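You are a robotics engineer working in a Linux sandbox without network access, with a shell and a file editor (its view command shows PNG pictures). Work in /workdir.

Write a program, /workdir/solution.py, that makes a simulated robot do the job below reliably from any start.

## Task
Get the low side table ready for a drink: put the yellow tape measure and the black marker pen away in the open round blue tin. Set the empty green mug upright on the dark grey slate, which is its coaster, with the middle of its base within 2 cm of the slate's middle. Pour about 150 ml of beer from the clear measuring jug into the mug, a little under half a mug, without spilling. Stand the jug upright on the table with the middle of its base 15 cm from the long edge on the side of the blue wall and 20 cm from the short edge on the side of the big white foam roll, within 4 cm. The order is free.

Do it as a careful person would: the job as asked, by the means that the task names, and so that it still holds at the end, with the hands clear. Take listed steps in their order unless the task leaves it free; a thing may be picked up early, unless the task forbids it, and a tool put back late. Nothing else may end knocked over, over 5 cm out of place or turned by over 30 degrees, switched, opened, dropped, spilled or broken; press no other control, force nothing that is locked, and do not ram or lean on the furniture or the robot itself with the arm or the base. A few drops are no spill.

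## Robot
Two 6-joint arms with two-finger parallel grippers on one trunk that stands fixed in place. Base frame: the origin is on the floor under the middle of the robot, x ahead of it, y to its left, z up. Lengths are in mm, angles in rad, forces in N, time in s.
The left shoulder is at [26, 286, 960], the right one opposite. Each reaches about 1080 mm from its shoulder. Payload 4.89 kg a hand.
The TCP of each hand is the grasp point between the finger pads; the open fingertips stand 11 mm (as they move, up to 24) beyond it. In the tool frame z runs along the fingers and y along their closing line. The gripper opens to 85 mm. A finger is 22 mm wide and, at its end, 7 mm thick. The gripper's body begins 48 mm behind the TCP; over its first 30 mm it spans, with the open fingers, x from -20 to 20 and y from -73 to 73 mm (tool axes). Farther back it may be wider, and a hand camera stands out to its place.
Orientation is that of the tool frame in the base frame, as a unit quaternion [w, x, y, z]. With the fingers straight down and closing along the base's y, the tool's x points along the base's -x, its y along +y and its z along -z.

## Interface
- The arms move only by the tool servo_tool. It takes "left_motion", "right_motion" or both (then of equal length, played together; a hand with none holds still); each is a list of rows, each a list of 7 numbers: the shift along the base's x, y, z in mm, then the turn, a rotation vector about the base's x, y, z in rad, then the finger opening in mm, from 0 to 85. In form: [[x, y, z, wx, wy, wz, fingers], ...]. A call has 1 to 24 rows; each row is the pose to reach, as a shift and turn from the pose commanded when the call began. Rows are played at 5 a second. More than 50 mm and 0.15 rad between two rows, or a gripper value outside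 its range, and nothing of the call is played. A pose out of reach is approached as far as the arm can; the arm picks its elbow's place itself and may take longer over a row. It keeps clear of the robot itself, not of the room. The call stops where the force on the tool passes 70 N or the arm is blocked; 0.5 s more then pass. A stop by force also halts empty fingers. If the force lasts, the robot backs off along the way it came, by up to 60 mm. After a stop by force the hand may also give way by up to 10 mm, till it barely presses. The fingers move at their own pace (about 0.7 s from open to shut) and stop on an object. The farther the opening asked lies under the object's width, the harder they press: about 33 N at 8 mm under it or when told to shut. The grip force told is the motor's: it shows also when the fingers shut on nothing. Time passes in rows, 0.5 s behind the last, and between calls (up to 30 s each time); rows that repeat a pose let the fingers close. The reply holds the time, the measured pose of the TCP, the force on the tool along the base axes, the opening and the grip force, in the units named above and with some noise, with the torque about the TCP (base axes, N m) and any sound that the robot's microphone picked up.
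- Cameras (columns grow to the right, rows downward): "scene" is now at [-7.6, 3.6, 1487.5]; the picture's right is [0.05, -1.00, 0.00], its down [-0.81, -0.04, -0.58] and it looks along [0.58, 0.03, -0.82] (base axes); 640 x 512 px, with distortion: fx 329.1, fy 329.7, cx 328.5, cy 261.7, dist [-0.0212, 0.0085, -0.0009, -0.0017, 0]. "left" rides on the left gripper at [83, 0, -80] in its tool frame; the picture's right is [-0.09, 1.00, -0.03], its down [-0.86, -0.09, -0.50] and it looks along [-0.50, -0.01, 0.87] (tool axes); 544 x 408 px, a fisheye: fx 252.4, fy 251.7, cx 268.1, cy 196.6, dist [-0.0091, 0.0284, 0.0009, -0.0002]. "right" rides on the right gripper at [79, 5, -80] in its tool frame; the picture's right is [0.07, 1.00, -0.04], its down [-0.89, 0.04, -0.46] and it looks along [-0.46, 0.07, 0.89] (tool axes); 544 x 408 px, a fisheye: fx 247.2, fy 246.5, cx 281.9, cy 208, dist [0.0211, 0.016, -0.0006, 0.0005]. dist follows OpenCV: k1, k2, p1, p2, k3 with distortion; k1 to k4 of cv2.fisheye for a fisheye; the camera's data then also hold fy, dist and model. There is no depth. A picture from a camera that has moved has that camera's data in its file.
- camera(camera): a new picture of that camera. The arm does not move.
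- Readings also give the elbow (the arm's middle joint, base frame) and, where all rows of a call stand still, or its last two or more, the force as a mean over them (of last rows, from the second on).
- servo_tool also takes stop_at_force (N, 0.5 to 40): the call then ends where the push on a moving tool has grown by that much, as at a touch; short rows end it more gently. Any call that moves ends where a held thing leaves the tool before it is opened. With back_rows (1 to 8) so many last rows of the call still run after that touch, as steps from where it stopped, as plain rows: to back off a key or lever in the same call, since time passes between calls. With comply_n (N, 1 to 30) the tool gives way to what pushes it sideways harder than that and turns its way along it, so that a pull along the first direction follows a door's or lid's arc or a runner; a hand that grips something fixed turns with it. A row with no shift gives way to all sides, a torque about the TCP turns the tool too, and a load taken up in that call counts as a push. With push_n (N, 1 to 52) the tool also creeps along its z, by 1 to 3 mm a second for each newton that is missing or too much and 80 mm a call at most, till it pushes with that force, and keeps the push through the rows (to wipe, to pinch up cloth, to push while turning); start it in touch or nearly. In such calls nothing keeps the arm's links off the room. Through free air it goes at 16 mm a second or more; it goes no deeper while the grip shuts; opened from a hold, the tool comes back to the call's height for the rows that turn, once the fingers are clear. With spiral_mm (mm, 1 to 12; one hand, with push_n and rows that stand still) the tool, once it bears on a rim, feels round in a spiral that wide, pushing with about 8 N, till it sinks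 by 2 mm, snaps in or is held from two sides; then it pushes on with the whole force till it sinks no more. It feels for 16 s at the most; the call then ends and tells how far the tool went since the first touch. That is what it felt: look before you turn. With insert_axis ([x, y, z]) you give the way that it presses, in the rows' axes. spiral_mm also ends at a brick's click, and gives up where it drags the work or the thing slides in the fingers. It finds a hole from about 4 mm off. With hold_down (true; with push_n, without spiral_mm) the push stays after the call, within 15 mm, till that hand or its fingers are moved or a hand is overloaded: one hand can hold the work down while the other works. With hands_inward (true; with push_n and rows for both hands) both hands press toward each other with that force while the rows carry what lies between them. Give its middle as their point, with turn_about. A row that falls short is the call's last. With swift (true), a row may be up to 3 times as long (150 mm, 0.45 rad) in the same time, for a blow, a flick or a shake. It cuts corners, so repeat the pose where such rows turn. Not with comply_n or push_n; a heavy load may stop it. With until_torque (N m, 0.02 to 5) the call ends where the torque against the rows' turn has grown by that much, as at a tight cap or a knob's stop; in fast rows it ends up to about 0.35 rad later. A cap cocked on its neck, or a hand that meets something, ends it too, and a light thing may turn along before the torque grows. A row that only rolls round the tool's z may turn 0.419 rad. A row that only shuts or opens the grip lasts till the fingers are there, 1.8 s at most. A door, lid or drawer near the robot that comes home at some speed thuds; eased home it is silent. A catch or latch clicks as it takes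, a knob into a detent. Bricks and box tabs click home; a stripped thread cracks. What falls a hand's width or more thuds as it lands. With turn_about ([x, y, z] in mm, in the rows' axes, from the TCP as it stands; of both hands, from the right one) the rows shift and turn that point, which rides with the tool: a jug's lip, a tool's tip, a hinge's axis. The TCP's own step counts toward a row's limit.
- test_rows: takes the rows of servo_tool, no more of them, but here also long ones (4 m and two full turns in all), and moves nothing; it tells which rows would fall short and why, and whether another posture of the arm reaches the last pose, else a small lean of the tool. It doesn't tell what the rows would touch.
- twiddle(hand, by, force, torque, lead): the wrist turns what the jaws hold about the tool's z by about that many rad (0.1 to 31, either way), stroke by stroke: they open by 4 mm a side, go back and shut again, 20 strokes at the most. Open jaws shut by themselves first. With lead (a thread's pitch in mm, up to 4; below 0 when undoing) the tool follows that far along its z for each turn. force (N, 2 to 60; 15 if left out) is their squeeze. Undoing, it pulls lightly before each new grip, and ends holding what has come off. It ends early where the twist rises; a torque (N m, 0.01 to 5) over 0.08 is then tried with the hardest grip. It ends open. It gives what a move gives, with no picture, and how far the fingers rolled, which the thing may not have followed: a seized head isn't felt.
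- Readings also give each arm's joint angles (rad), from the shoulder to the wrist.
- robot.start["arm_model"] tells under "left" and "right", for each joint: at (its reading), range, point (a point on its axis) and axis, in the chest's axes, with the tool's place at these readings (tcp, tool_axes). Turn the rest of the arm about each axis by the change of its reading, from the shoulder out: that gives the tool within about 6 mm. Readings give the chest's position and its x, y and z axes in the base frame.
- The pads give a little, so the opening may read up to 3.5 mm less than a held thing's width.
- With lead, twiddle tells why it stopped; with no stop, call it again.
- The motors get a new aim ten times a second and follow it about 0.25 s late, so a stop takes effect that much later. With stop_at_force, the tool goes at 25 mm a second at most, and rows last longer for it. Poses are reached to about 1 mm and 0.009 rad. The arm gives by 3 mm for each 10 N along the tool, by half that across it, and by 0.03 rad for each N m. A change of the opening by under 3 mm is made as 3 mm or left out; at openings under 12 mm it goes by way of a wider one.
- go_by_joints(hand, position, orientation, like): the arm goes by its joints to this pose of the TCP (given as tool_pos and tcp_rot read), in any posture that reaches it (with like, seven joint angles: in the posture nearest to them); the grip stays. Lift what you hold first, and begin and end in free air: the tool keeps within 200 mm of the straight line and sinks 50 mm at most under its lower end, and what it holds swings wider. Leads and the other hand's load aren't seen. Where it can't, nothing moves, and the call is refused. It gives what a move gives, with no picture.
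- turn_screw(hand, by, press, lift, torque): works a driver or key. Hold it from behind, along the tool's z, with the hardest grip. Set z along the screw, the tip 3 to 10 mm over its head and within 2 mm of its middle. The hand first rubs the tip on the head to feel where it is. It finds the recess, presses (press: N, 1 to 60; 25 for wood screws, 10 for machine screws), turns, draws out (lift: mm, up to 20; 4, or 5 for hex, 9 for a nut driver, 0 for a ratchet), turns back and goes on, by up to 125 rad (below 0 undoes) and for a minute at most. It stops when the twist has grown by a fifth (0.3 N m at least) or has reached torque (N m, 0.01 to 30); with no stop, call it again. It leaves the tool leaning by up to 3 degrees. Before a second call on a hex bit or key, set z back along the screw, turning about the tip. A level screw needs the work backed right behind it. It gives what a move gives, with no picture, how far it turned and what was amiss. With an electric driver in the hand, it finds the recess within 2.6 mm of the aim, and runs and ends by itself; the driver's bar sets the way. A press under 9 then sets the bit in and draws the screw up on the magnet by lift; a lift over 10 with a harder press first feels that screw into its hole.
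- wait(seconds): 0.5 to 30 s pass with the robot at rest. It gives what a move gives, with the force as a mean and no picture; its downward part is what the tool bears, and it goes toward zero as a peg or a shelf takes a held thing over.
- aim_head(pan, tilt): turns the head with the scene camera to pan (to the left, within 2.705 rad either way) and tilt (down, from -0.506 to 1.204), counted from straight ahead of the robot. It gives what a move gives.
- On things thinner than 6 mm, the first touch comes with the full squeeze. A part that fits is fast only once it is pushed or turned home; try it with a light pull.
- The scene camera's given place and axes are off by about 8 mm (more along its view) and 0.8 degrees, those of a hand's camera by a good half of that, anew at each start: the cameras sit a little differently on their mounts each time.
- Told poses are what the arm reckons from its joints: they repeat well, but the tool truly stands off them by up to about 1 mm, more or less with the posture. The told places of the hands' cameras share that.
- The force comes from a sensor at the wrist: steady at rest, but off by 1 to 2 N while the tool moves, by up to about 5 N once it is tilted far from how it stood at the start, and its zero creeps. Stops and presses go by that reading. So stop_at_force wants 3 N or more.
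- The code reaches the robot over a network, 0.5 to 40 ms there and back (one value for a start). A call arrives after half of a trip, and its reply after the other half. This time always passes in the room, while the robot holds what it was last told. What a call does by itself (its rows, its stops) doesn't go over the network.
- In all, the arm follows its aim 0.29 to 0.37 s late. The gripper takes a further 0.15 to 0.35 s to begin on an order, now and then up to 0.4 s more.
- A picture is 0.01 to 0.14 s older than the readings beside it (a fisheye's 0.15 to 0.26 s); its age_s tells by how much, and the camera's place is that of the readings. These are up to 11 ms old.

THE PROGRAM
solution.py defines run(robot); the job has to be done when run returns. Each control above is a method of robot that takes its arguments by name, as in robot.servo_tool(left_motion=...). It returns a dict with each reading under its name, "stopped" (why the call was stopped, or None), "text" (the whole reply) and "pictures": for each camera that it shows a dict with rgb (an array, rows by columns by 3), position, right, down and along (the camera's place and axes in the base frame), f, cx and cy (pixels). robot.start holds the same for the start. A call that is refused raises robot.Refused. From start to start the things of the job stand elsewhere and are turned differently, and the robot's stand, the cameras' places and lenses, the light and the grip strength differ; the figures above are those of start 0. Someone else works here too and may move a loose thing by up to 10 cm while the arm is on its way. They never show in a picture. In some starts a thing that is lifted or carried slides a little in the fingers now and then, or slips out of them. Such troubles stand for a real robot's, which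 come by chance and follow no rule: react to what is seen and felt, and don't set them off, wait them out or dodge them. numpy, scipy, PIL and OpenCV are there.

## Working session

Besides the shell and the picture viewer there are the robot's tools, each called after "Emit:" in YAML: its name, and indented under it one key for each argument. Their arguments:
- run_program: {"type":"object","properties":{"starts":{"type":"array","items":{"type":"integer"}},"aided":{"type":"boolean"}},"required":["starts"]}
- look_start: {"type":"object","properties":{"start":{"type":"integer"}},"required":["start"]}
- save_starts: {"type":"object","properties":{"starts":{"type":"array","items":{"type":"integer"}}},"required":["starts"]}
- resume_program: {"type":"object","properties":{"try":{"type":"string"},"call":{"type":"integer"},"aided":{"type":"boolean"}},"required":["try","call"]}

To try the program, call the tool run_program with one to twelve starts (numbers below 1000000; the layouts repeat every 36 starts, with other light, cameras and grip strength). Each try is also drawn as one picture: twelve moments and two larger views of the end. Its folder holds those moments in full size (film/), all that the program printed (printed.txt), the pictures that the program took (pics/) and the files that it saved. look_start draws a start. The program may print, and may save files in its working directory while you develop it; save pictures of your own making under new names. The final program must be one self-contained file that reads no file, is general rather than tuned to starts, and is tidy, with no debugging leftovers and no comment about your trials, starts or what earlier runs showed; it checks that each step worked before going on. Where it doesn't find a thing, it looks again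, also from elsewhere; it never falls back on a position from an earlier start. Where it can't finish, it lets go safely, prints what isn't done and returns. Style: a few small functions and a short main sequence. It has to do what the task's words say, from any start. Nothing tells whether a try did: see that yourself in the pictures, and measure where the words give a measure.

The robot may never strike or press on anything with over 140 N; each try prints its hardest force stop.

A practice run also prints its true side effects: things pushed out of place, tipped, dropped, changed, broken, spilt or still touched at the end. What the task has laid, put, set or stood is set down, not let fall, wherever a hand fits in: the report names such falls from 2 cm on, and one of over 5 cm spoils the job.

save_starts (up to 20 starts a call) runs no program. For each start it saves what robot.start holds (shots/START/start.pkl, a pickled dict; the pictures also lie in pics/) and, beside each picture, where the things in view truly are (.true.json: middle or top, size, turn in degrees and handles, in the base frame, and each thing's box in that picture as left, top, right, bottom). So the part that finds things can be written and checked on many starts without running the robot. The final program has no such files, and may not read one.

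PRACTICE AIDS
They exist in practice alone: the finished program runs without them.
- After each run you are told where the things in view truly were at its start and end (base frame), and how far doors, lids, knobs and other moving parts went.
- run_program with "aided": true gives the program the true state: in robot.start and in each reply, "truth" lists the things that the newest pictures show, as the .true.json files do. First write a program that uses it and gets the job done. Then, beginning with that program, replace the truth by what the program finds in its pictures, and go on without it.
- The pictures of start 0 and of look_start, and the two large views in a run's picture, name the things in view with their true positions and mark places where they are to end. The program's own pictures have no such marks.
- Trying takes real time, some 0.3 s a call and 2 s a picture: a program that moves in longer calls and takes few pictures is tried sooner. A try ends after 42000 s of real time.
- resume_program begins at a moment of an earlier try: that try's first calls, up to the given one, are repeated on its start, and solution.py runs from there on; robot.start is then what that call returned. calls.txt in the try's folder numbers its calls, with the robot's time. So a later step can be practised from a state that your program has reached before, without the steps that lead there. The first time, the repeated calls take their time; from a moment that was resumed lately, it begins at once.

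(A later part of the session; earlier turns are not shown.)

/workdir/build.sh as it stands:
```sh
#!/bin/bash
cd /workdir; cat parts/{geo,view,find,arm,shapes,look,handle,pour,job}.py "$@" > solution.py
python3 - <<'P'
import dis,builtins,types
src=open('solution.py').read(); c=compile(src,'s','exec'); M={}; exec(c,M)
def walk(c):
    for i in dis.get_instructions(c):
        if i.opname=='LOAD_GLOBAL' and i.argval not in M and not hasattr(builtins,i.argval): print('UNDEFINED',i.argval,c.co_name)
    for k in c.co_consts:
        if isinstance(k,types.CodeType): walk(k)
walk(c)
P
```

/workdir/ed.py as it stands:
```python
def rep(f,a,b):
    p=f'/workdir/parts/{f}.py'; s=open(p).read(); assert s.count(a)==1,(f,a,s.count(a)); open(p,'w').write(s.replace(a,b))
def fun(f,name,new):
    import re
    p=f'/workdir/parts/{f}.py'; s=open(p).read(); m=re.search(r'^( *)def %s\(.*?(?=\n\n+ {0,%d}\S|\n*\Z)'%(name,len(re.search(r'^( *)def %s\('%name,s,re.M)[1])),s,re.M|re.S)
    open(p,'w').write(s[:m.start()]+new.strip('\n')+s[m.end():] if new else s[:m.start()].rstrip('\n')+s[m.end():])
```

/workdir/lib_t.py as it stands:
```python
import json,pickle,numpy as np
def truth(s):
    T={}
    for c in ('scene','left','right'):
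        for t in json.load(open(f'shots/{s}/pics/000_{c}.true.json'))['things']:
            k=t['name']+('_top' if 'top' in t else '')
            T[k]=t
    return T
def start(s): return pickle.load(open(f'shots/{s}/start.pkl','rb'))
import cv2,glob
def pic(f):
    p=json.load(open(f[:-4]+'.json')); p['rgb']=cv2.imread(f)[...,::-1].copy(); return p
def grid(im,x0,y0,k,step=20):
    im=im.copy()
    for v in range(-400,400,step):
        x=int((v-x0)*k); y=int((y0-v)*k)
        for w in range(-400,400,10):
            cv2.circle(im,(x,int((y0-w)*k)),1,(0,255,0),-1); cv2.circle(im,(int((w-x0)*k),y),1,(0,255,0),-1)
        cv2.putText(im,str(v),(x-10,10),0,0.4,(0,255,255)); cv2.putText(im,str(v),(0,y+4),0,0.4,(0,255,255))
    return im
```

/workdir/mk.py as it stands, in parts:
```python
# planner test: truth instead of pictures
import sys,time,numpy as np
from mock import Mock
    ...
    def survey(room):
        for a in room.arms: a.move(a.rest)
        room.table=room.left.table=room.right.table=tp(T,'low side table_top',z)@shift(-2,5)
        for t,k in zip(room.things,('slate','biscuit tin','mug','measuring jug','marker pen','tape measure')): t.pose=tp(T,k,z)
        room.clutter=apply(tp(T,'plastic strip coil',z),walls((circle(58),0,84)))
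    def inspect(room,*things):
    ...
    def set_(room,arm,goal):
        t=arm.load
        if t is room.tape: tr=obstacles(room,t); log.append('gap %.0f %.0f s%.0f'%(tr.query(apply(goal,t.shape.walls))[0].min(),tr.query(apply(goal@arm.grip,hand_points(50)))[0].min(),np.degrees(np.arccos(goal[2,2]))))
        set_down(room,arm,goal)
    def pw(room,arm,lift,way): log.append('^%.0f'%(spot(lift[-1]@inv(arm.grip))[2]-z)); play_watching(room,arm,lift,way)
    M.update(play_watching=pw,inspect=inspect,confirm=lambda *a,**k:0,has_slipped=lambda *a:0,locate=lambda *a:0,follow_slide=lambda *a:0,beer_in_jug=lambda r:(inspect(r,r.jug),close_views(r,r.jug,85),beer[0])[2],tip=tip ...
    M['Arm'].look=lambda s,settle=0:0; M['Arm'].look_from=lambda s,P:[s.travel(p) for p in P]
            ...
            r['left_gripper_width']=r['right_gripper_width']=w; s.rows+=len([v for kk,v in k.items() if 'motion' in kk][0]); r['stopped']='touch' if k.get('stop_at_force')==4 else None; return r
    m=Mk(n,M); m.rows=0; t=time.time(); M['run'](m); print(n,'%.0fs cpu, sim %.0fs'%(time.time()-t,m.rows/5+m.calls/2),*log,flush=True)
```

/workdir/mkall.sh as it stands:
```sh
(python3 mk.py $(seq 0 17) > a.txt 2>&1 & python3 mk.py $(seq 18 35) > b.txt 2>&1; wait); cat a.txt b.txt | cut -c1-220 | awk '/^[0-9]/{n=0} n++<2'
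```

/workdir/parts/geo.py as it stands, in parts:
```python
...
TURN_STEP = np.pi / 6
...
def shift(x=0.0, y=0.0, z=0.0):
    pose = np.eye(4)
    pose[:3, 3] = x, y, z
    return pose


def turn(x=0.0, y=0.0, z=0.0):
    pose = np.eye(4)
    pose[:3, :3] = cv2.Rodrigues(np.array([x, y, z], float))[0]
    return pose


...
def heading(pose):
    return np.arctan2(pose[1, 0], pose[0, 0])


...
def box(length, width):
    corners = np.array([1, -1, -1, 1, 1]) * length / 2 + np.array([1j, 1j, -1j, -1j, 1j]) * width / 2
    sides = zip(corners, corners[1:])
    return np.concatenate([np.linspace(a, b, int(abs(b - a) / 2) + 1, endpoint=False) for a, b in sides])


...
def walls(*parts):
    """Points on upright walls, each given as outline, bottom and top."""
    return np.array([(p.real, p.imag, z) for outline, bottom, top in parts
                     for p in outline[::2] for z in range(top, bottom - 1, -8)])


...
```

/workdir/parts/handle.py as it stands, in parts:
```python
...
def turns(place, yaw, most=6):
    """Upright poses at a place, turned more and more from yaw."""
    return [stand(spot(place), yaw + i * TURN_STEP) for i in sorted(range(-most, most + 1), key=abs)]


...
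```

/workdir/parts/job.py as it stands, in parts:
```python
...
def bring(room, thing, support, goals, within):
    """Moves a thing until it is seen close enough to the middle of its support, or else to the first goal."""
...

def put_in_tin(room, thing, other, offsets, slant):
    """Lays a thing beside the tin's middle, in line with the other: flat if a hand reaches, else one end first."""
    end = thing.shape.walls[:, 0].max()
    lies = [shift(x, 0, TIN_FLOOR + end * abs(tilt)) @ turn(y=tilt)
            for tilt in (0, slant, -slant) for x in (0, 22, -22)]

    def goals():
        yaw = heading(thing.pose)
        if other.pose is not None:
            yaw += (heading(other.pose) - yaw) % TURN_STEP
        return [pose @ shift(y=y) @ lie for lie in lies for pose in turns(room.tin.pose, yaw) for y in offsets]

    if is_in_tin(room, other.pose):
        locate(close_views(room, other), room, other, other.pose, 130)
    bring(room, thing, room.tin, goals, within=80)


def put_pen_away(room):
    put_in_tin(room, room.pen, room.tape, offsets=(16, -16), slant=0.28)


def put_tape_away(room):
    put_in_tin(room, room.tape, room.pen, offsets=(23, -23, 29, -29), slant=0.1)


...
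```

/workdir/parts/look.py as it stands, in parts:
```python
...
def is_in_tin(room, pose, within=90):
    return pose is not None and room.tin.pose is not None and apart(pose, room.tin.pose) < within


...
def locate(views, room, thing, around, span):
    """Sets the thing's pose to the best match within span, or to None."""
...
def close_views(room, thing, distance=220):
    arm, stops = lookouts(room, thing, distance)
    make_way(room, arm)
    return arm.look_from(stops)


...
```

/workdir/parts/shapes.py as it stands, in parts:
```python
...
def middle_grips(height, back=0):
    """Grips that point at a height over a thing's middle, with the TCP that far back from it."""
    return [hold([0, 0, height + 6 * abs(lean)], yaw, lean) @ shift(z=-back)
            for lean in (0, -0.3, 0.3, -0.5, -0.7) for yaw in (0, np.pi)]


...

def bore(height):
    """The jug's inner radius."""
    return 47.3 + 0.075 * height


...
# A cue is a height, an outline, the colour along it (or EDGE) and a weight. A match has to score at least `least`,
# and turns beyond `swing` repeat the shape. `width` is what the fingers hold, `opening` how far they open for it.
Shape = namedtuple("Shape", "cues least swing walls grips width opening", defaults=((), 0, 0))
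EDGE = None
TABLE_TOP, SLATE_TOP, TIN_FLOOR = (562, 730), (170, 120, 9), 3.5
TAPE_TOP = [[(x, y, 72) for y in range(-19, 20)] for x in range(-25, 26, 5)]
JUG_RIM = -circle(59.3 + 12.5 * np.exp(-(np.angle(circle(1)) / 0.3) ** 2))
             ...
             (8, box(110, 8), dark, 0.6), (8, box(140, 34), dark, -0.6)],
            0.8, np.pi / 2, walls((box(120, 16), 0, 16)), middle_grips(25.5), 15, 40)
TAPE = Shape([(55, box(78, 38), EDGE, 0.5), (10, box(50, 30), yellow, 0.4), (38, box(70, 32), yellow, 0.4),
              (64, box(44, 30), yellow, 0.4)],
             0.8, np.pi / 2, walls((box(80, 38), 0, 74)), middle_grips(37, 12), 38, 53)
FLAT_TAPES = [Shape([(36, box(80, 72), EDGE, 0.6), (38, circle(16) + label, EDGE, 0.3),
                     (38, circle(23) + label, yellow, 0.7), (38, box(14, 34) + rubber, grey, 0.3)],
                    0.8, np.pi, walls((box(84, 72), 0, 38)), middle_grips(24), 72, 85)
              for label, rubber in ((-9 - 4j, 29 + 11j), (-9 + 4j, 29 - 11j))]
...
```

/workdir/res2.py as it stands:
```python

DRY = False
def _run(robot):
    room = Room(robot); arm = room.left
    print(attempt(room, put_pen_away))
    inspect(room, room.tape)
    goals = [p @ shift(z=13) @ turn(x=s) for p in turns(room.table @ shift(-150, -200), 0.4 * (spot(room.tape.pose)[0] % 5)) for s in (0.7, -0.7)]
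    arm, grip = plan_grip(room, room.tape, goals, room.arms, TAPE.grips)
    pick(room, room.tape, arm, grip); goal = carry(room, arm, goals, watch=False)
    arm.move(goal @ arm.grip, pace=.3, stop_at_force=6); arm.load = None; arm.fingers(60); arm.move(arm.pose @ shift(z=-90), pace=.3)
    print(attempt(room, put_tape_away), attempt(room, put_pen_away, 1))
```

Emit:
run_program:
  starts: [1086,1088]
  aided: true

```text
start 1086: the program ran to its end; ended at 1805 s after 889 calls; force stops 0; side effects: none; picture: runs/028_start1086/film.png
truly, at the start (base frame, mm): tape measure middle [532.0, 206.0, 486.0], turned -93.0 degrees; biscuit tin middle [825.0, 161.0, 491.0], turned 3.0 degrees; marker pen middle [600.0, -125.0, 457.0], turned 3.0 degrees; mug middle [777.0, -223.0, 496.0], turned 3.0 degrees; slate top [545.0, 32.0, 458.0], turned -89.0 degrees; measuring jug middle [746.0, -41.0, 521.0], turned 6.0 degrees; low side table top [758.0, 88.0, 449.0], turned 3.0 degrees; plastic strip coil middle [697.0, 333.0, 486.0], turned 17.0 degrees; tape measure lock middle [534.0, 250.0, 489.0], slid to 0.1 (shut 0.0, open 8.0); torch button middle [560.0, 367.0, 486.0], slid to -0.0 (shut 0.0, open 2.0); marker cap middle [605.0, -174.0, 458.0], turned 3.0 degrees; dark cabinet left door middle [762.0, 629.0, 836.0], turned to 0.0 degrees (shut 0.0, open 100.0)
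truly, at the end (base frame, mm): tape measure middle [601.0, 206.0, 468.0], turned -46.0 degrees; biscuit tin middle [825.0, 161.0, 491.0], turned 3.0 degrees; marker pen middle [840.0, 176.0, 461.0], turned 25.0 degrees; mug middle [777.0, -223.0, 496.0], turned 3.0 degrees; slate top [545.0, 32.0, 458.0], turned -89.0 degrees; measuring jug middle [746.0, -41.0, 521.0], turned 6.0 degrees; low side table top [758.0, 88.0, 449.0], turned 3.0 degrees; marker cap middle [862.0, 133.0, 462.0], turned 25.0 degrees; lot sticker middle [990.0, -225.0, 449.0], turned 3.0 degrees; lid middle [896.0, 364.0, 466.0], turned 3.0 degrees; plastic strip coil middle [697.0, 333.0, 486.0], turned 17.0 degrees; slate middle [545.0, 32.0, 453.0], turned -89.0 degrees
truly, parts that move: tape measure lock slides from 0 (shut) to 8 (open) mm: 0.1 at the start, 0.1 to 0.1 on the way, 0.1 at the end; torch button slides from 0 (shut) to 2 (open) mm: -0 at the start, -0 to -0 on the way, -0 at the end; dark cabinet left door turns from 0 (shut) to 100 (open) degrees: 0 at the start, 0 to 0 on the way, 0 at the end; dark cabinet right door turns from 0 (shut) to 100 (open) degrees: 0 at the start, 0 to 0 on the way, 0 at the end; measuring tape slides from 0 (shut) to 204 (open) mm: -0 at the start, -0 to -0 on the way, -0 at the end; tool case lid turns from 0 (shut) to 105 (open) degrees: -0 at the start, -0 to -0 on the way, -0 at the end
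136.4 PICK marker pen left lean 17 w 14.8; 155.5 SET [0.9 0.5 0.2] w 14.8
True
214.1 PICK tape measure left lean 0 w 37.8; 264.1 locate 130 tape measure None 
386.3 PICK tape measure right lean 17 w 74.5; 395.4 SET [-0.1  0.1 -0.5] w 74.1
460.9 PICK tape measure right lean 0 w 74.1; 471.1 SET [ 0.1 -0.1  0. ] w 74.1
541.3 PICK tape measure right lean 0 w 74.1; 551.3 SET [0.1 0.2 0.3] w 74.1
put tape away: the tape measure does not stay at its place
629.3 PICK tape measure right lean 0 w 74.1; 640.3 SET [ 0.3  0.1 -0.2] w 74.1
710.0 PICK tape measure right lean 0 w 74.1; 720.1 SET [ 0.4  0.2 -0.2] w 74.1
784.2 PICK tape measure right lean 0 w 74.1; 794.2 SET [ 0.2 -0.2 -0.2] w 74.1
put tape away: the tape measure does not stay at its place
876.6 PICK tape measure right lean 0 w 74.1; 886.6 SET [0.1 0.2 0. ] w 74.1
951.2 PICK tape measure right lean 0 w 74.1; 961.3 SET [-0.3 -0.6  0.1] w 74.1
1030.3 PICK tape measure right lean 0 w 74.1; 1040.3 SET [-0.2  0.4  0.1] w 74.1
put tape away: the tape measure does not stay at its place
1117.8 PICK tape measure right lean 0 w 74.1; 1127.9 SET [ 0.3  0.1 -0.1] w 74.1
1197.5 PICK tape measure right lean 0 w 74.1; 1207.6 SET [0.6 0.1 0. ] w 74.1
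1271.6 PICK tape measure right lean 0 w 74.1; 1281.7 SET [ 0.3 -0.4  0.1] w 74.1
put tape away: the tape measure does not stay at its place
1363.7 PICK tape measure right lean 0 w 74.1; 1373.8 SET [ 0.1 -0.4  0.1] w 74.1
1438.2 PICK tape measure right lean 0 w 74.1; 1448.3 SET [-0.2 -0.1  0. ] w 74.1
1518.4 PICK tape measure right lean 0 w 74.1; 1528.4 SET [ 0.6 -0.  -0.1] w 74.1
put tape away: the tape measure does not stay at its place
1606.0 PICK tape measure right lean 0 w 74.1; 1616.1 SET [-0.2  0.5 -0. ] w 74.1
1685.7 PICK tape measure right lean 0 w 74.1; 1695.7 SET [ 0.8 -0.2 -0. ] w 74.1
1759.8 PICK tape measure right lean 0 w 74.1; 1769.8 SET [-0.1 -0.3 -0.4] w 74.1
put tape away: the tape measure does not stay at its place
False True

start 1088: the program ran to its end; ended at 1521 s after 826 calls; force stops 0; side effects: none; picture: runs/028_start1088/film.png
truly, at the start (base frame, mm): tape measure middle [574.0, 227.0, 471.0], turned 67.0 degrees; biscuit tin middle [872.0, 109.0, 476.0], turned -3.0 degrees; marker pen middle [619.0, -153.0, 442.0], turned -3.0 degrees; mug middle [856.0, -129.0, 481.0], turned -3.0 degrees; slate top [596.0, 39.0, 443.0], turned 31.0 degrees; measuring jug middle [998.0, -158.0, 506.0], turned -98.0 degrees; low side table top [798.0, 43.0, 434.0], turned -3.0 degrees; torch button middle [617.0, 359.0, 471.0], slid to -0.0 (shut 0.0, open 2.0); plastic strip coil middle [710.0, 251.0, 476.0], turned -25.0 degrees; dark cabinet left door middle [858.0, 581.0, 821.0], turned to 0.0 degrees (shut 0.0, open 100.0); orange torch middle [617.0, 353.0, 454.0], turned 87.0 degrees; tape measure lock middle [557.0, 186.0, 474.0], slid to 0.1 (shut 0.0, open 8.0); measuring tape middle [569.0, 215.0, 440.0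], slid to -0.0 (shut 0.0, open 204.0); marker cap middle [619.0, -201.0, 443.0], turned -3.0 degrees
truly, at the end (base frame, mm): tape measure middle [728.0, -70.0, 453.0], turned -46.0 degrees; biscuit tin middle [872.0, 109.0, 476.0], turned -3.0 degrees; marker pen middle [858.0, 113.0, 446.0], turned 4.0 degrees; mug middle [856.0, -129.0, 481.0], turned -3.0 degrees; slate top [596.0, 39.0, 443.0], turned 31.0 degrees; measuring jug middle [998.0, -158.0, 506.0], turned -98.0 degrees; low side table top [798.0, 43.0, 434.0], turned -3.0 degrees; marker cap middle [863.0, 65.0, 446.0], turned 4.0 degrees; tape measure lock middle [700.0, -36.0, 453.0], slid to 0.1 (shut 0.0, open 8.0); slate middle [596.0, 39.0, 438.0], turned 31.0 degrees; plastic strip coil middle [710.0, 251.0, 476.0], turned -25.0 degrees; lot sticker middle [996.0, -293.0, 434.0], turned -3.0 degrees; lid middle [964.0, 303.0, 451.0], turned -3.0 degrees
truly, parts that move: torch button slides from 0 (shut) to 2 (open) mm: -0 at the start, -0 to -0 on the way, -0 at the end; dark cabinet left door turns from 0 (shut) to 100 (open) degrees: 0 at the start, 0 to 0 on the way, 0 at the end; tape measure lock slides from 0 (shut) to 8 (open) mm: 0.1 at the start, 0.1 to 0.1 on the way, 0.1 at the end; measuring tape slides from 0 (shut) to 204 (open) mm: -0 at the start, -0 to -0 on the way, -0 at the end; tool case lid turns from 0 (shut) to 105 (open) degrees: -0 at the start, -0 to -0 on the way, -0 at the end
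125.0 PICK marker pen left lean 17 w 14.7; 142.5 SET [-0.4 -0.2 -0.8] w 14.7
True
203.0 PICK tape measure left lean 0 w 38.4; 255.8 locate 130 tape measure None 
369.4 PICK tape measure right lean 0 w 74.4; 381.6 SET [ 0.5  0.2 -0.2] w 74.4
433.5 PICK tape measure right lean 0 w 73.9; 439.2 SET [ 0.6  0.2 -0.1] w 73.9
489.9 PICK tape measure right lean 0 w 73.9; 496.5 SET [ 0.  -0.2  0.1] w 73.9
put tape away: the tape measure does not stay at its place
574.4 PICK tape measure right lean 0 w 73.9; 580.1 SET [ 0.9 -0.1 -0.1] w 73.9
629.1 PICK tape measure right lean 0 w 73.9; 634.9 SET [ 0.1  0.  -0.1] w 73.9
687.2 PICK tape measure right lean 0 w 73.9; 692.9 SET [0.2 0.4 0.1] w 73.9
put tape away: the tape measure does not stay at its place
771.9 PICK tape measure right lean 0 w 73.9; 777.5 SET [-0.1 -0.4  0.5] w 73.9
828.7 PICK tape measure right lean 0 w 73.9; 834.4 SET [-0.2 -0.9  0.2] w 73.9
883.7 PICK tape measure right lean 0 w 73.9; 889.4 SET [0.7 0.1 0. ] w 73.9
put tape away: the tape measure does not stay at its place
967.6 PICK tape measure right lean 0 w 73.9; 973.3 SET [0.6 0.5 0. ] w 73.9
1022.4 PICK tape measure right lean 0 w 73.9; 1028.1 SET [ 1.   0.2 -0.3] w 73.9
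1080.2 PICK tape measure right lean 0 w 73.9; 1086.0 SET [ 0.2  0.6 -0.2] w 73.9
put tape away: the tape measure does not stay at its place
1165.2 PICK tape measure right lean 0 w 73.9; 1170.9 SET [ 0.7  0.3 -0.1] w 73.9
1222.2 PICK tape measure right lean 0 w 73.9; 1227.9 SET [-0.3  0.1 -0.1] w 73.9
1277.5 PICK tape measure right lean 0 w 73.9; 1283.2 SET [-0.2 -0.  -0.1] w 73.9
put tape away: the tape measure does not stay at its place
1361.8 PICK tape measure right lean 0 w 73.9; 1367.5 SET [-0.  -0.  -0.2] w 73.9
1417.5 PICK tape measure right lean 0 w 73.9; 1423.2 SET [ 0.5  0.4 -0.1] w 73.9
1475.8 PICK tape measure right lean 0 w 73.9; 1481.5 SET [-0.3 -0.7 -0.3] w 73.9
put tape away: the tape measure does not stay at its place
False True
```

```bash
cd /workdir && export OMP_NUM_THREADS=1 OPENBLAS_NUM_THREADS=1 && cat > e5.py <<'E'
from ed import *
rep('shapes','''def bore(height):''','''def tin_spots(along, across, end, slant):
    """Groups of poses about the tin's middle: level ones first, then slanted ones that touch down with one end."""
    return [[shift(x, y, TIN_FLOOR + end * abs(tilt)) @ turn(y=tilt) for y in across]
            for tilt in (0, slant, -slant) for x in along]


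def bore(height):''')
rep('shapes','''and turns beyond `swing` repeat the shape. `width` is what the fingers hold, `opening` how far they open for it.
Shape = namedtuple("Shape", "cues least swing walls grips width opening", defaults=((), 0, 0))''','''and turns beyond `swing` repeat the shape. `width` is what the fingers hold, `opening` how far they open for it,
# and `spots` are where it may lie in the tin.
Shape = namedtuple("Shape", "cues least swing walls grips width opening spots", defaults=((), 0, 0, ()))''')
rep('shapes','''middle_grips(25.5), 15, 40)''','''middle_grips(25.5), 15, 40,
            tin_spots((0, 22, -22), (16, -16), 60, 0.28))''')
rep('shapes','''middle_grips(37, 12), 38, 53)''','''middle_grips(37, 12), 38, 53,
             tin_spots((0, 22, -22), (23, -23, 29, -29), 40, 0.1))''')
rep('shapes','''walls((box(84, 72), 0, 38)), middle_grips(24), 72, 85)''','''walls((box(80, 72), 0, 38)), middle_grips(24), 72, 85,
                    tin_spots((0, 30, -30, 41, -41), [0], 40, 0.1))''')
fun('job','put_in_tin','''
def put_in_tin(room, thing, other):
    """Lays a thing into the tin, in line with the other one if that is there already."""
    def goals():
        yaw = heading(thing.pose)
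        if other.pose is not None:
            yaw += (heading(other.pose) - yaw) % TURN_STEP
        return [pose @ place for group in thing.shape.spots for pose in turns(room.tin.pose, yaw) for place in group]

    if is_in_tin(room, other.pose):
        locate(close_views(room, other), room, other, other.pose, 130)
    bring(room, thing, room.tin, goals, within=80)
''')
rep('job',', offsets=(16, -16), slant=0.28','')
rep('job',', offsets=(23, -23, 29, -29), slant=0.1','')
E
python3 e5.py; sed -i "s/        room.clutter=apply/        if os.environ.get('FLAT'): room.tape.shape=FLAT_TAPES[0]\n        room.clutter=apply/; s/^import sys,time/import os,sys,time/" mk.py
sed -i "s/    m=Mk(n,M); m.rows=0; t=time.time(); M\['run'\](m)/    def flat(m):\n        room=Room(m); M['attempt'](room,put_pen_away,1); room.pen.pose=room.pen.pose@shift(0,float(os.environ['FLAT'])); M['attempt'](room,put_tape_away,1)\n    m=Mk(n,M); m.rows=0; t=time.time(); (flat if os.environ.get('FLAT') else M['run'])(m)/" mk.py
FLAT=0 timeout 560 bash mkall.sh | cut -c1-110
```

```text
0 2s cpu, sim 148s mar:l0 tap:l17
1 5s cpu, sim 156s mar:l0 tap:l0
2 4s cpu, sim 155s mar:l0 tap:l17
3 3s cpu, sim 145s mar:l0 tap:l0
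4 3s cpu, sim 131s mar:l0 tap:l0
5 3s cpu, sim 142s mar:l0 tap:l0
6 4s cpu, sim 145s mar:l0 tap:l0
7 3s cpu, sim 148s mar:l17 tap:l0
8 3s cpu, sim 148s mar:l17 tap:l17
9 5s cpu, sim 143s mar:l0 tap:l0
10 3s cpu, sim 131s mar:l17 tap:l0
11 4s cpu, sim 145s mar:l0 tap:l0
12 3s cpu, sim 147s mar:l0 tap:l0
13 3s cpu, sim 146s mar:l0 tap:l0
14 4s cpu, sim 145s mar:l0 tap:l0
15 4s cpu, sim 156s mar:l0 tap:l0
16 2s cpu, sim 144s mar:l0 tap:l0
17 3s cpu, sim 146s mar:l0 tap:l17
18 2s cpu, sim 152s mar:l0 tap:r40
19 6s cpu, sim 137s mar:l0 tap:l0
20 4s cpu, sim 140s mar:l0 tap:l0
21 4s cpu, sim 146s mar:l0 tap:l0
22 3s cpu, sim 157s mar:l0 tap:l17
23 2s cpu, sim 141s mar:l0 tap:l0
24 4s cpu, sim 161s mar:l0 tap:l0
25 5s cpu, sim 155s mar:l0 tap:l0
26 2s cpu, sim 149s mar:l0 tap:l0
27 3s cpu, sim 144s mar:l0 tap:l0
28 6s cpu, sim 145s mar:l0 tap:l0
29 3s cpu, sim 146s mar:l0 tap:l0
30 4s cpu, sim 140s mar:l0 tap:l0
31 4s cpu, sim 131s mar:l0 tap:l0
32 5s cpu, sim 163s mar:l0 tap:l0
33 6s cpu, sim 221s mar:r17 tap:r0 tap:r0 tap:l0 
   put tape away: the tape measure does not stay at its place @put_tape_away:970>put_in_tin:962
34 4s cpu, sim 129s mar:l17 tap:l0
35 4s cpu, sim 145s mar:l0 tap:l0
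```

```bash
cd /workdir && export OMP_NUM_THREADS=1 OPENBLAS_NUM_THREADS=1 && python3 - <<'E'
from ed import *
rep('shapes','''walls((box(80, 72), 0, 38)), middle_grips(24), 72, 85,
                    tin_spots((0, 30, -30, 41, -41), [0], 40, 0.1))''','''walls((box(76, 70), 0, 38)), middle_grips(24), 73, 85,
                    tin_spots((0, 30, -30, 38, -38, 45, -45), [0], 40, 0.1) + [[ON_THE_PEN]])''')
rep('shapes','''TAPE_TOP = [''','''ON_THE_PEN = shift(z=TIN_FLOOR + 23)
TAPE_TOP = [''')
E
timeout 400 bash mkall.sh > new2.txt; diff <(cut -d' ' -f1,6- new.txt | grep -v "of beer" | sed 's/ *$//') <(cut -d' ' -f1,6- new2.txt); ./build.sh dbg.py res2.py
```

```text
(no output)
```

Emit:
run_program:
  starts: [1086,1088]
  aided: true

```text
start 1086: the program ran to its end; ended at 585 s after 299 calls; force stops 0; side effects: none; picture: runs/029_start1086/film.png
truly, at the start (base frame, mm): tape measure middle [532.0, 206.0, 486.0], turned -93.0 degrees; biscuit tin middle [825.0, 161.0, 491.0], turned 3.0 degrees; marker pen middle [600.0, -125.0, 457.0], turned 3.0 degrees; mug middle [777.0, -223.0, 496.0], turned 3.0 degrees; slate top [545.0, 32.0, 458.0], turned -89.0 degrees; measuring jug middle [746.0, -41.0, 521.0], turned 6.0 degrees; low side table top [758.0, 88.0, 449.0], turned 3.0 degrees; plastic strip coil middle [697.0, 333.0, 486.0], turned 17.0 degrees; tape measure lock middle [534.0, 250.0, 489.0], slid to 0.1 (shut 0.0, open 8.0); torch button middle [560.0, 367.0, 486.0], slid to -0.0 (shut 0.0, open 2.0); marker cap middle [605.0, -174.0, 458.0], turned 3.0 degrees; dark cabinet left door middle [762.0, 629.0, 836.0], turned to 0.0 degrees (shut 0.0, open 100.0)
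truly, at the end (base frame, mm): tape measure middle [829.0, 163.0, 480.0], turned -89.0 degrees; biscuit tin middle [825.0, 161.0, 491.0], turned 3.0 degrees; marker pen middle [861.0, 179.0, 461.0], turned 15.0 degrees; mug middle [777.0, -223.0, 496.0], turned 3.0 degrees; slate top [545.0, 32.0, 458.0], turned -89.0 degrees; measuring jug middle [746.0, -41.0, 521.0], turned 6.0 degrees; low side table top [758.0, 88.0, 449.0], turned 3.0 degrees; tape measure lock middle [826.0, 207.0, 481.0], slid to 0.1 (shut 0.0, open 8.0); marker cap middle [875.0, 133.0, 462.0], turned 15.0 degrees; plastic strip coil middle [697.0, 333.0, 486.0], turned 17.0 degrees; slate middle [545.0, 32.0, 453.0], turned -89.0 degrees; torch button middle [560.0, 367.0, 486.0], slid to -0.0 (shut 0.0, open 2.0); lid middle [896.0, 364.0, 466.0], turned 3.0 degrees; orange torch middle [560.0, 360.0, 469.0], turned 87.0 degrees
truly, parts that move: tape measure lock slides from 0 (shut) to 8 (open) mm: 0.1 at the start, 0.1 to 0.1 on the way, 0.1 at the end; torch button slides from 0 (shut) to 2 (open) mm: -0 at the start, -0 to -0 on the way, -0 at the end; dark cabinet left door turns from 0 (shut) to 100 (open) degrees: 0 at the start, 0 to 0 on the way, 0 at the end; dark cabinet right door turns from 0 (shut) to 100 (open) degrees: 0 at the start, 0 to 0 on the way, 0 at the end; measuring tape slides from 0 (shut) to 204 (open) mm: -0 at the start, -0 to -0 on the way, -0 at the end; tool case lid turns from 0 (shut) to 105 (open) degrees: -0 at the start, -0 to -0 on the way, -0 at the end
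136.4 PICK marker pen left lean 17 w 14.8; 155.7 SET [ 0.6 -0.2 -4. ] w 14.8
True
214.7 PICK tape measure left lean 0 w 37.8; 264.7 locate 130 tape measure None 
put tape away: the tape measure has been moved
449.0 PICK tape measure left lean 0 w 74.5; 468.2 SET [-1.1 -0.4 -6.3] w 74.5
533.0 locate 130 marker pen None 
584.5 locate 370 marker pen None 
put pen away: the marker pen is not to be seen
True False

start 1088: the program ran to its end; ended at 494 s after 255 calls; force stops 0; side effects: none; picture: runs/029_start1088/film.png
truly, at the start (base frame, mm): tape measure middle [574.0, 227.0, 471.0], turned 67.0 degrees; biscuit tin middle [872.0, 109.0, 476.0], turned -3.0 degrees; marker pen middle [619.0, -153.0, 442.0], turned -3.0 degrees; mug middle [856.0, -129.0, 481.0], turned -3.0 degrees; slate top [596.0, 39.0, 443.0], turned 31.0 degrees; measuring jug middle [998.0, -158.0, 506.0], turned -98.0 degrees; low side table top [798.0, 43.0, 434.0], turned -3.0 degrees; torch button middle [617.0, 359.0, 471.0], slid to -0.0 (shut 0.0, open 2.0); plastic strip coil middle [710.0, 251.0, 476.0], turned -25.0 degrees; dark cabinet left door middle [858.0, 581.0, 821.0], turned to 0.0 degrees (shut 0.0, open 100.0); orange torch middle [617.0, 353.0, 454.0], turned 87.0 degrees; tape measure lock middle [557.0, 186.0, 474.0], slid to 0.1 (shut 0.0, open 8.0); measuring tape middle [569.0, 215.0, 440.0], slid to -0.0 (shut 0.0, open 204.0); marker cap middle [619.0, -201.0, 443.0], turned -3.0 degrees
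truly, at the end (base frame, mm): tape measure middle [873.0, 110.0, 468.0], turned 72.0 degrees; biscuit tin middle [873.0, 109.0, 476.0], turned -3.0 degrees; marker pen middle [895.0, 118.0, 446.0], turned 7.0 degrees; mug middle [856.0, -129.0, 481.0], turned -3.0 degrees; slate top [596.0, 39.0, 443.0], turned 31.0 degrees; measuring jug middle [998.0, -158.0, 506.0], turned -98.0 degrees; low side table top [798.0, 43.0, 434.0], turned -3.0 degrees; plastic strip coil middle [710.0, 251.0, 476.0], turned -25.0 degrees; tape measure lock middle [857.0, 69.0, 463.0], slid to 0.1 (shut 0.0, open 8.0); slate middle [596.0, 39.0, 438.0], turned 31.0 degrees; torch button middle [617.0, 359.0, 471.0], slid to -0.0 (shut 0.0, open 2.0); orange torch middle [617.0, 353.0, 454.0], turned 87.0 degrees; lid middle [964.0, 303.0, 451.0], turned -3.0 degrees
truly, parts that move: torch button slides from 0 (shut) to 2 (open) mm: -0 at the start, -0 to -0 on the way, -0 at the end; dark cabinet left door turns from 0 (shut) to 100 (open) degrees: 0 at the start, 0 to 0 on the way, 0 at the end; tape measure lock slides from 0 (shut) to 8 (open) mm: 0.1 at the start, 0.1 to 0.1 on the way, 0.1 at the end; measuring tape slides from 0 (shut) to 204 (open) mm: -0 at the start, -0 to -0 on the way, -0 at the end; tool case lid turns from 0 (shut) to 105 (open) degrees: -0 at the start, -0 to -0 on the way, -0 at the end
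124.6 PICK marker pen left lean 17 w 14.7; 141.1 SET [-0.7  0.4 -0.7] w 14.7
True
201.4 PICK tape measure left lean 0 w 38.4; 252.8 locate 130 tape measure None 
363.4 PICK tape measure left lean 0 w 73.9; 378.6 SET [ 0.4 -0.1 -6. ] w 73.9
442.4 locate 130 marker pen None 
494.4 locate 370 marker pen None 
put pen away: the marker pen is not to be seen
True False
```

```bash
cd /workdir && export OMP_NUM_THREADS=1 OPENBLAS_NUM_THREADS=1 && sed -i 's/TIN_FLOOR + 23/TIN_FLOOR + 18/' parts/shapes.py && sed -i "s/        if t is room.tape: tr=obstacles(room,t); log.append('gap/        if t is room.tape: tr=obstacles(room,t); log.append('off %.0f z %.0f'%(apart(goal,room.tin.pose),spot(goal)[2]-z)); log.append('gap/; s/M.update(play_watching=pw,/M.update(set_down=set_,play_watching=pw,/" mk.py && FLAT=0 timeout 560 bash mkall.sh | cut -d' ' -f1,6- | cut -c1-90 | paste - -; ./build.sh dbg.py res2.py
```

```text
0 mar:l0 tap:l0 off 0 z 22 gap 8 4 s0	1 mar:l0 tap:l0 off 38 z 4 gap 8 9 s0
2 mar:l0 tap:l17 off 38 z 4 gap 8 20 s0	3 mar:l0 tap:l0 off 38 z 4 gap 8 9 s0
4 mar:l0 tap:l0 off 38 z 4 gap 8 10 s0	5 mar:l0 tap:l0 off 38 z 4 gap 8 9 s0
6 mar:l0 tap:l0 off 38 z 4 gap 8 9 s0	7 mar:l17 tap:l0 off 38 z 4 gap 8 9 s0
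8 mar:l17 tap:l0 off 0 z 22 gap 8 4 s0	9 mar:l0 tap:l0 off 38 z 4 gap 8 9 s0
10 mar:l17 tap:l0 off 38 z 4 gap 8 10 s0	11 mar:l0 tap:l0 off 38 z 4 gap 8 9 s0
12 mar:l0 tap:l0 off 38 z 4 gap 8 10 s0	13 mar:l0 tap:l0 off 38 z 4 gap 8 10 s0
14 mar:l0 tap:l0 off 38 z 4 gap 8 9 s0	15 mar:l0 tap:l0 off 38 z 4 gap 8 9 s0
16 mar:l0 tap:l0 off 38 z 4 gap 8 9 s0	17 mar:l0 tap:l17 off 38 z 4 gap 8 20 s0
18 mar:l0 tap:r40 off 38 z 4 gap 8 23 s0	19 mar:l0 tap:l0 off 38 z 4 gap 8 10 s0
20 mar:l0 tap:l0 off 38 z 4 gap 8 9 s0	21 mar:l0 tap:l0 off 38 z 4 gap 8 9 s0
22 mar:l0 tap:l0 off 0 z 22 gap 8 4 s0	23 mar:l0 tap:l0 off 38 z 4 gap 8 9 s0
24 mar:l0 tap:l0 off 38 z 8 gap 7 16 s6	25 mar:l0 tap:l0 off 38 z 4 gap 8 9 s0
26 mar:l0 tap:l0 off 38 z 4 gap 8 10 s0	27 mar:l0 tap:l0 off 38 z 4 gap 8 9 s0
28 mar:l0 tap:l0 off 38 z 4 gap 8 9 s0	29 mar:l0 tap:l0 off 38 z 4 gap 8 10 s0
30 mar:l0 tap:l0 off 38 z 4 gap 8 10 s0	31 mar:l0 tap:l0 off 38 z 4 gap 8 10 s0
32 mar:l0 tap:l0 off 38 z 4 gap 8 9 s0	33 mar:r17 tap:r40 off 0 z 22 gap 8 6 s0
34 mar:l17 tap:l0 off 38 z 4 gap 8 9 s0	35 mar:l0 tap:l0 off 38 z 4 gap 8 9 s0
```

Emit:
run_program:
  starts: [1088]
  aided: true

```text
start 1088: the program ran to its end; ended at 467 s after 235 calls; force stops 0; side effects: none; picture: runs/030_start1088/film.png
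truly, at the start (base frame, mm): tape measure middle [574.0, 227.0, 471.0], turned 67.0 degrees; biscuit tin middle [872.0, 109.0, 476.0], turned -3.0 degrees; marker pen middle [619.0, -153.0, 442.0], turned -3.0 degrees; mug middle [856.0, -129.0, 481.0], turned -3.0 degrees; slate top [596.0, 39.0, 443.0], turned 31.0 degrees; measuring jug middle [998.0, -158.0, 506.0], turned -98.0 degrees; low side table top [798.0, 43.0, 434.0], turned -3.0 degrees; torch button middle [617.0, 359.0, 471.0], slid to -0.0 (shut 0.0, open 2.0); plastic strip coil middle [710.0, 251.0, 476.0], turned -25.0 degrees; dark cabinet left door middle [858.0, 581.0, 821.0], turned to 0.0 degrees (shut 0.0, open 100.0); orange torch middle [617.0, 353.0, 454.0], turned 87.0 degrees; tape measure lock middle [557.0, 186.0, 474.0], slid to 0.1 (shut 0.0, open 8.0); measuring tape middle [569.0, 215.0, 440.0], slid to -0.0 (shut 0.0, open 204.0); marker cap middle [619.0, -201.0, 443.0], turned -3.0 degrees
truly, at the end (base frame, mm): tape measure middle [834.0, 106.0, 457.0], turned -174.0 degrees; biscuit tin middle [872.0, 109.0, 476.0], turned -3.0 degrees; marker pen middle [889.0, 117.0, 446.0], turned 2.0 degrees; mug middle [856.0, -129.0, 481.0], turned -3.0 degrees; slate top [596.0, 39.0, 443.0], turned 31.0 degrees; measuring jug middle [998.0, -158.0, 506.0], turned -98.0 degrees; low side table top [798.0, 43.0, 434.0], turned -3.0 degrees; marker cap middle [894.0, 69.0, 447.0], turned 2.0 degrees; tape measure lock middle [879.0, 108.0, 457.0], slid to 0.1 (shut 0.0, open 8.0); plastic strip coil middle [710.0, 251.0, 476.0], turned -25.0 degrees; slate middle [596.0, 39.0, 438.0], turned 31.0 degrees; lot sticker middle [996.0, -293.0, 434.0], turned -3.0 degrees;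 lid middle [964.0, 303.0, 451.0], turned -3.0 degrees
truly, parts that move: torch button slides from 0 (shut) to 2 (open) mm: -0 at the start, -0 to -0 on the way, -0 at the end; dark cabinet left door turns from 0 (shut) to 100 (open) degrees: 0 at the start, 0 to 0 on the way, 0 at the end; tape measure lock slides from 0 (shut) to 8 (open) mm: 0.1 at the start, 0.1 to 0.1 on the way, 0.1 at the end; measuring tape slides from 0 (shut) to 204 (open) mm: -0 at the start, -0 to -0 on the way, -0 at the end; tool case lid turns from 0 (shut) to 105 (open) degrees: -0 at the start, -0 to -0 on the way, -0 at the end
123.7 PICK marker pen left lean 17 w 14.7; 140.3 SET [-0.5 -0.1 -0.8] w 14.7
True
201.8 PICK tape measure left lean 0 w 38.4; 254.4 locate 130 tape measure None 
367.6 PICK tape measure left lean 0 w 73.9; 398.1 SET [-0.1 -0.   0.3] w 73.9
True True
```

```bash
cd /workdir && sed -i '1s/.*/"""Readies the side table for a drink: pen and tape into the tin, mug onto its coaster, beer poured, jug stood aside./' parts/geo.py && ./build.sh && awk 'length>120' solution.py; grep -n "pickle\|open(\|DRY\|FAKE\|truth" solution.py; cp solution.py sol_031.py; rm -rf parts_bak31; cp -r parts parts_bak31; md5sum solution.py
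```

```text
95c9749ff1c2a5beb303978226787205  solution.py
```

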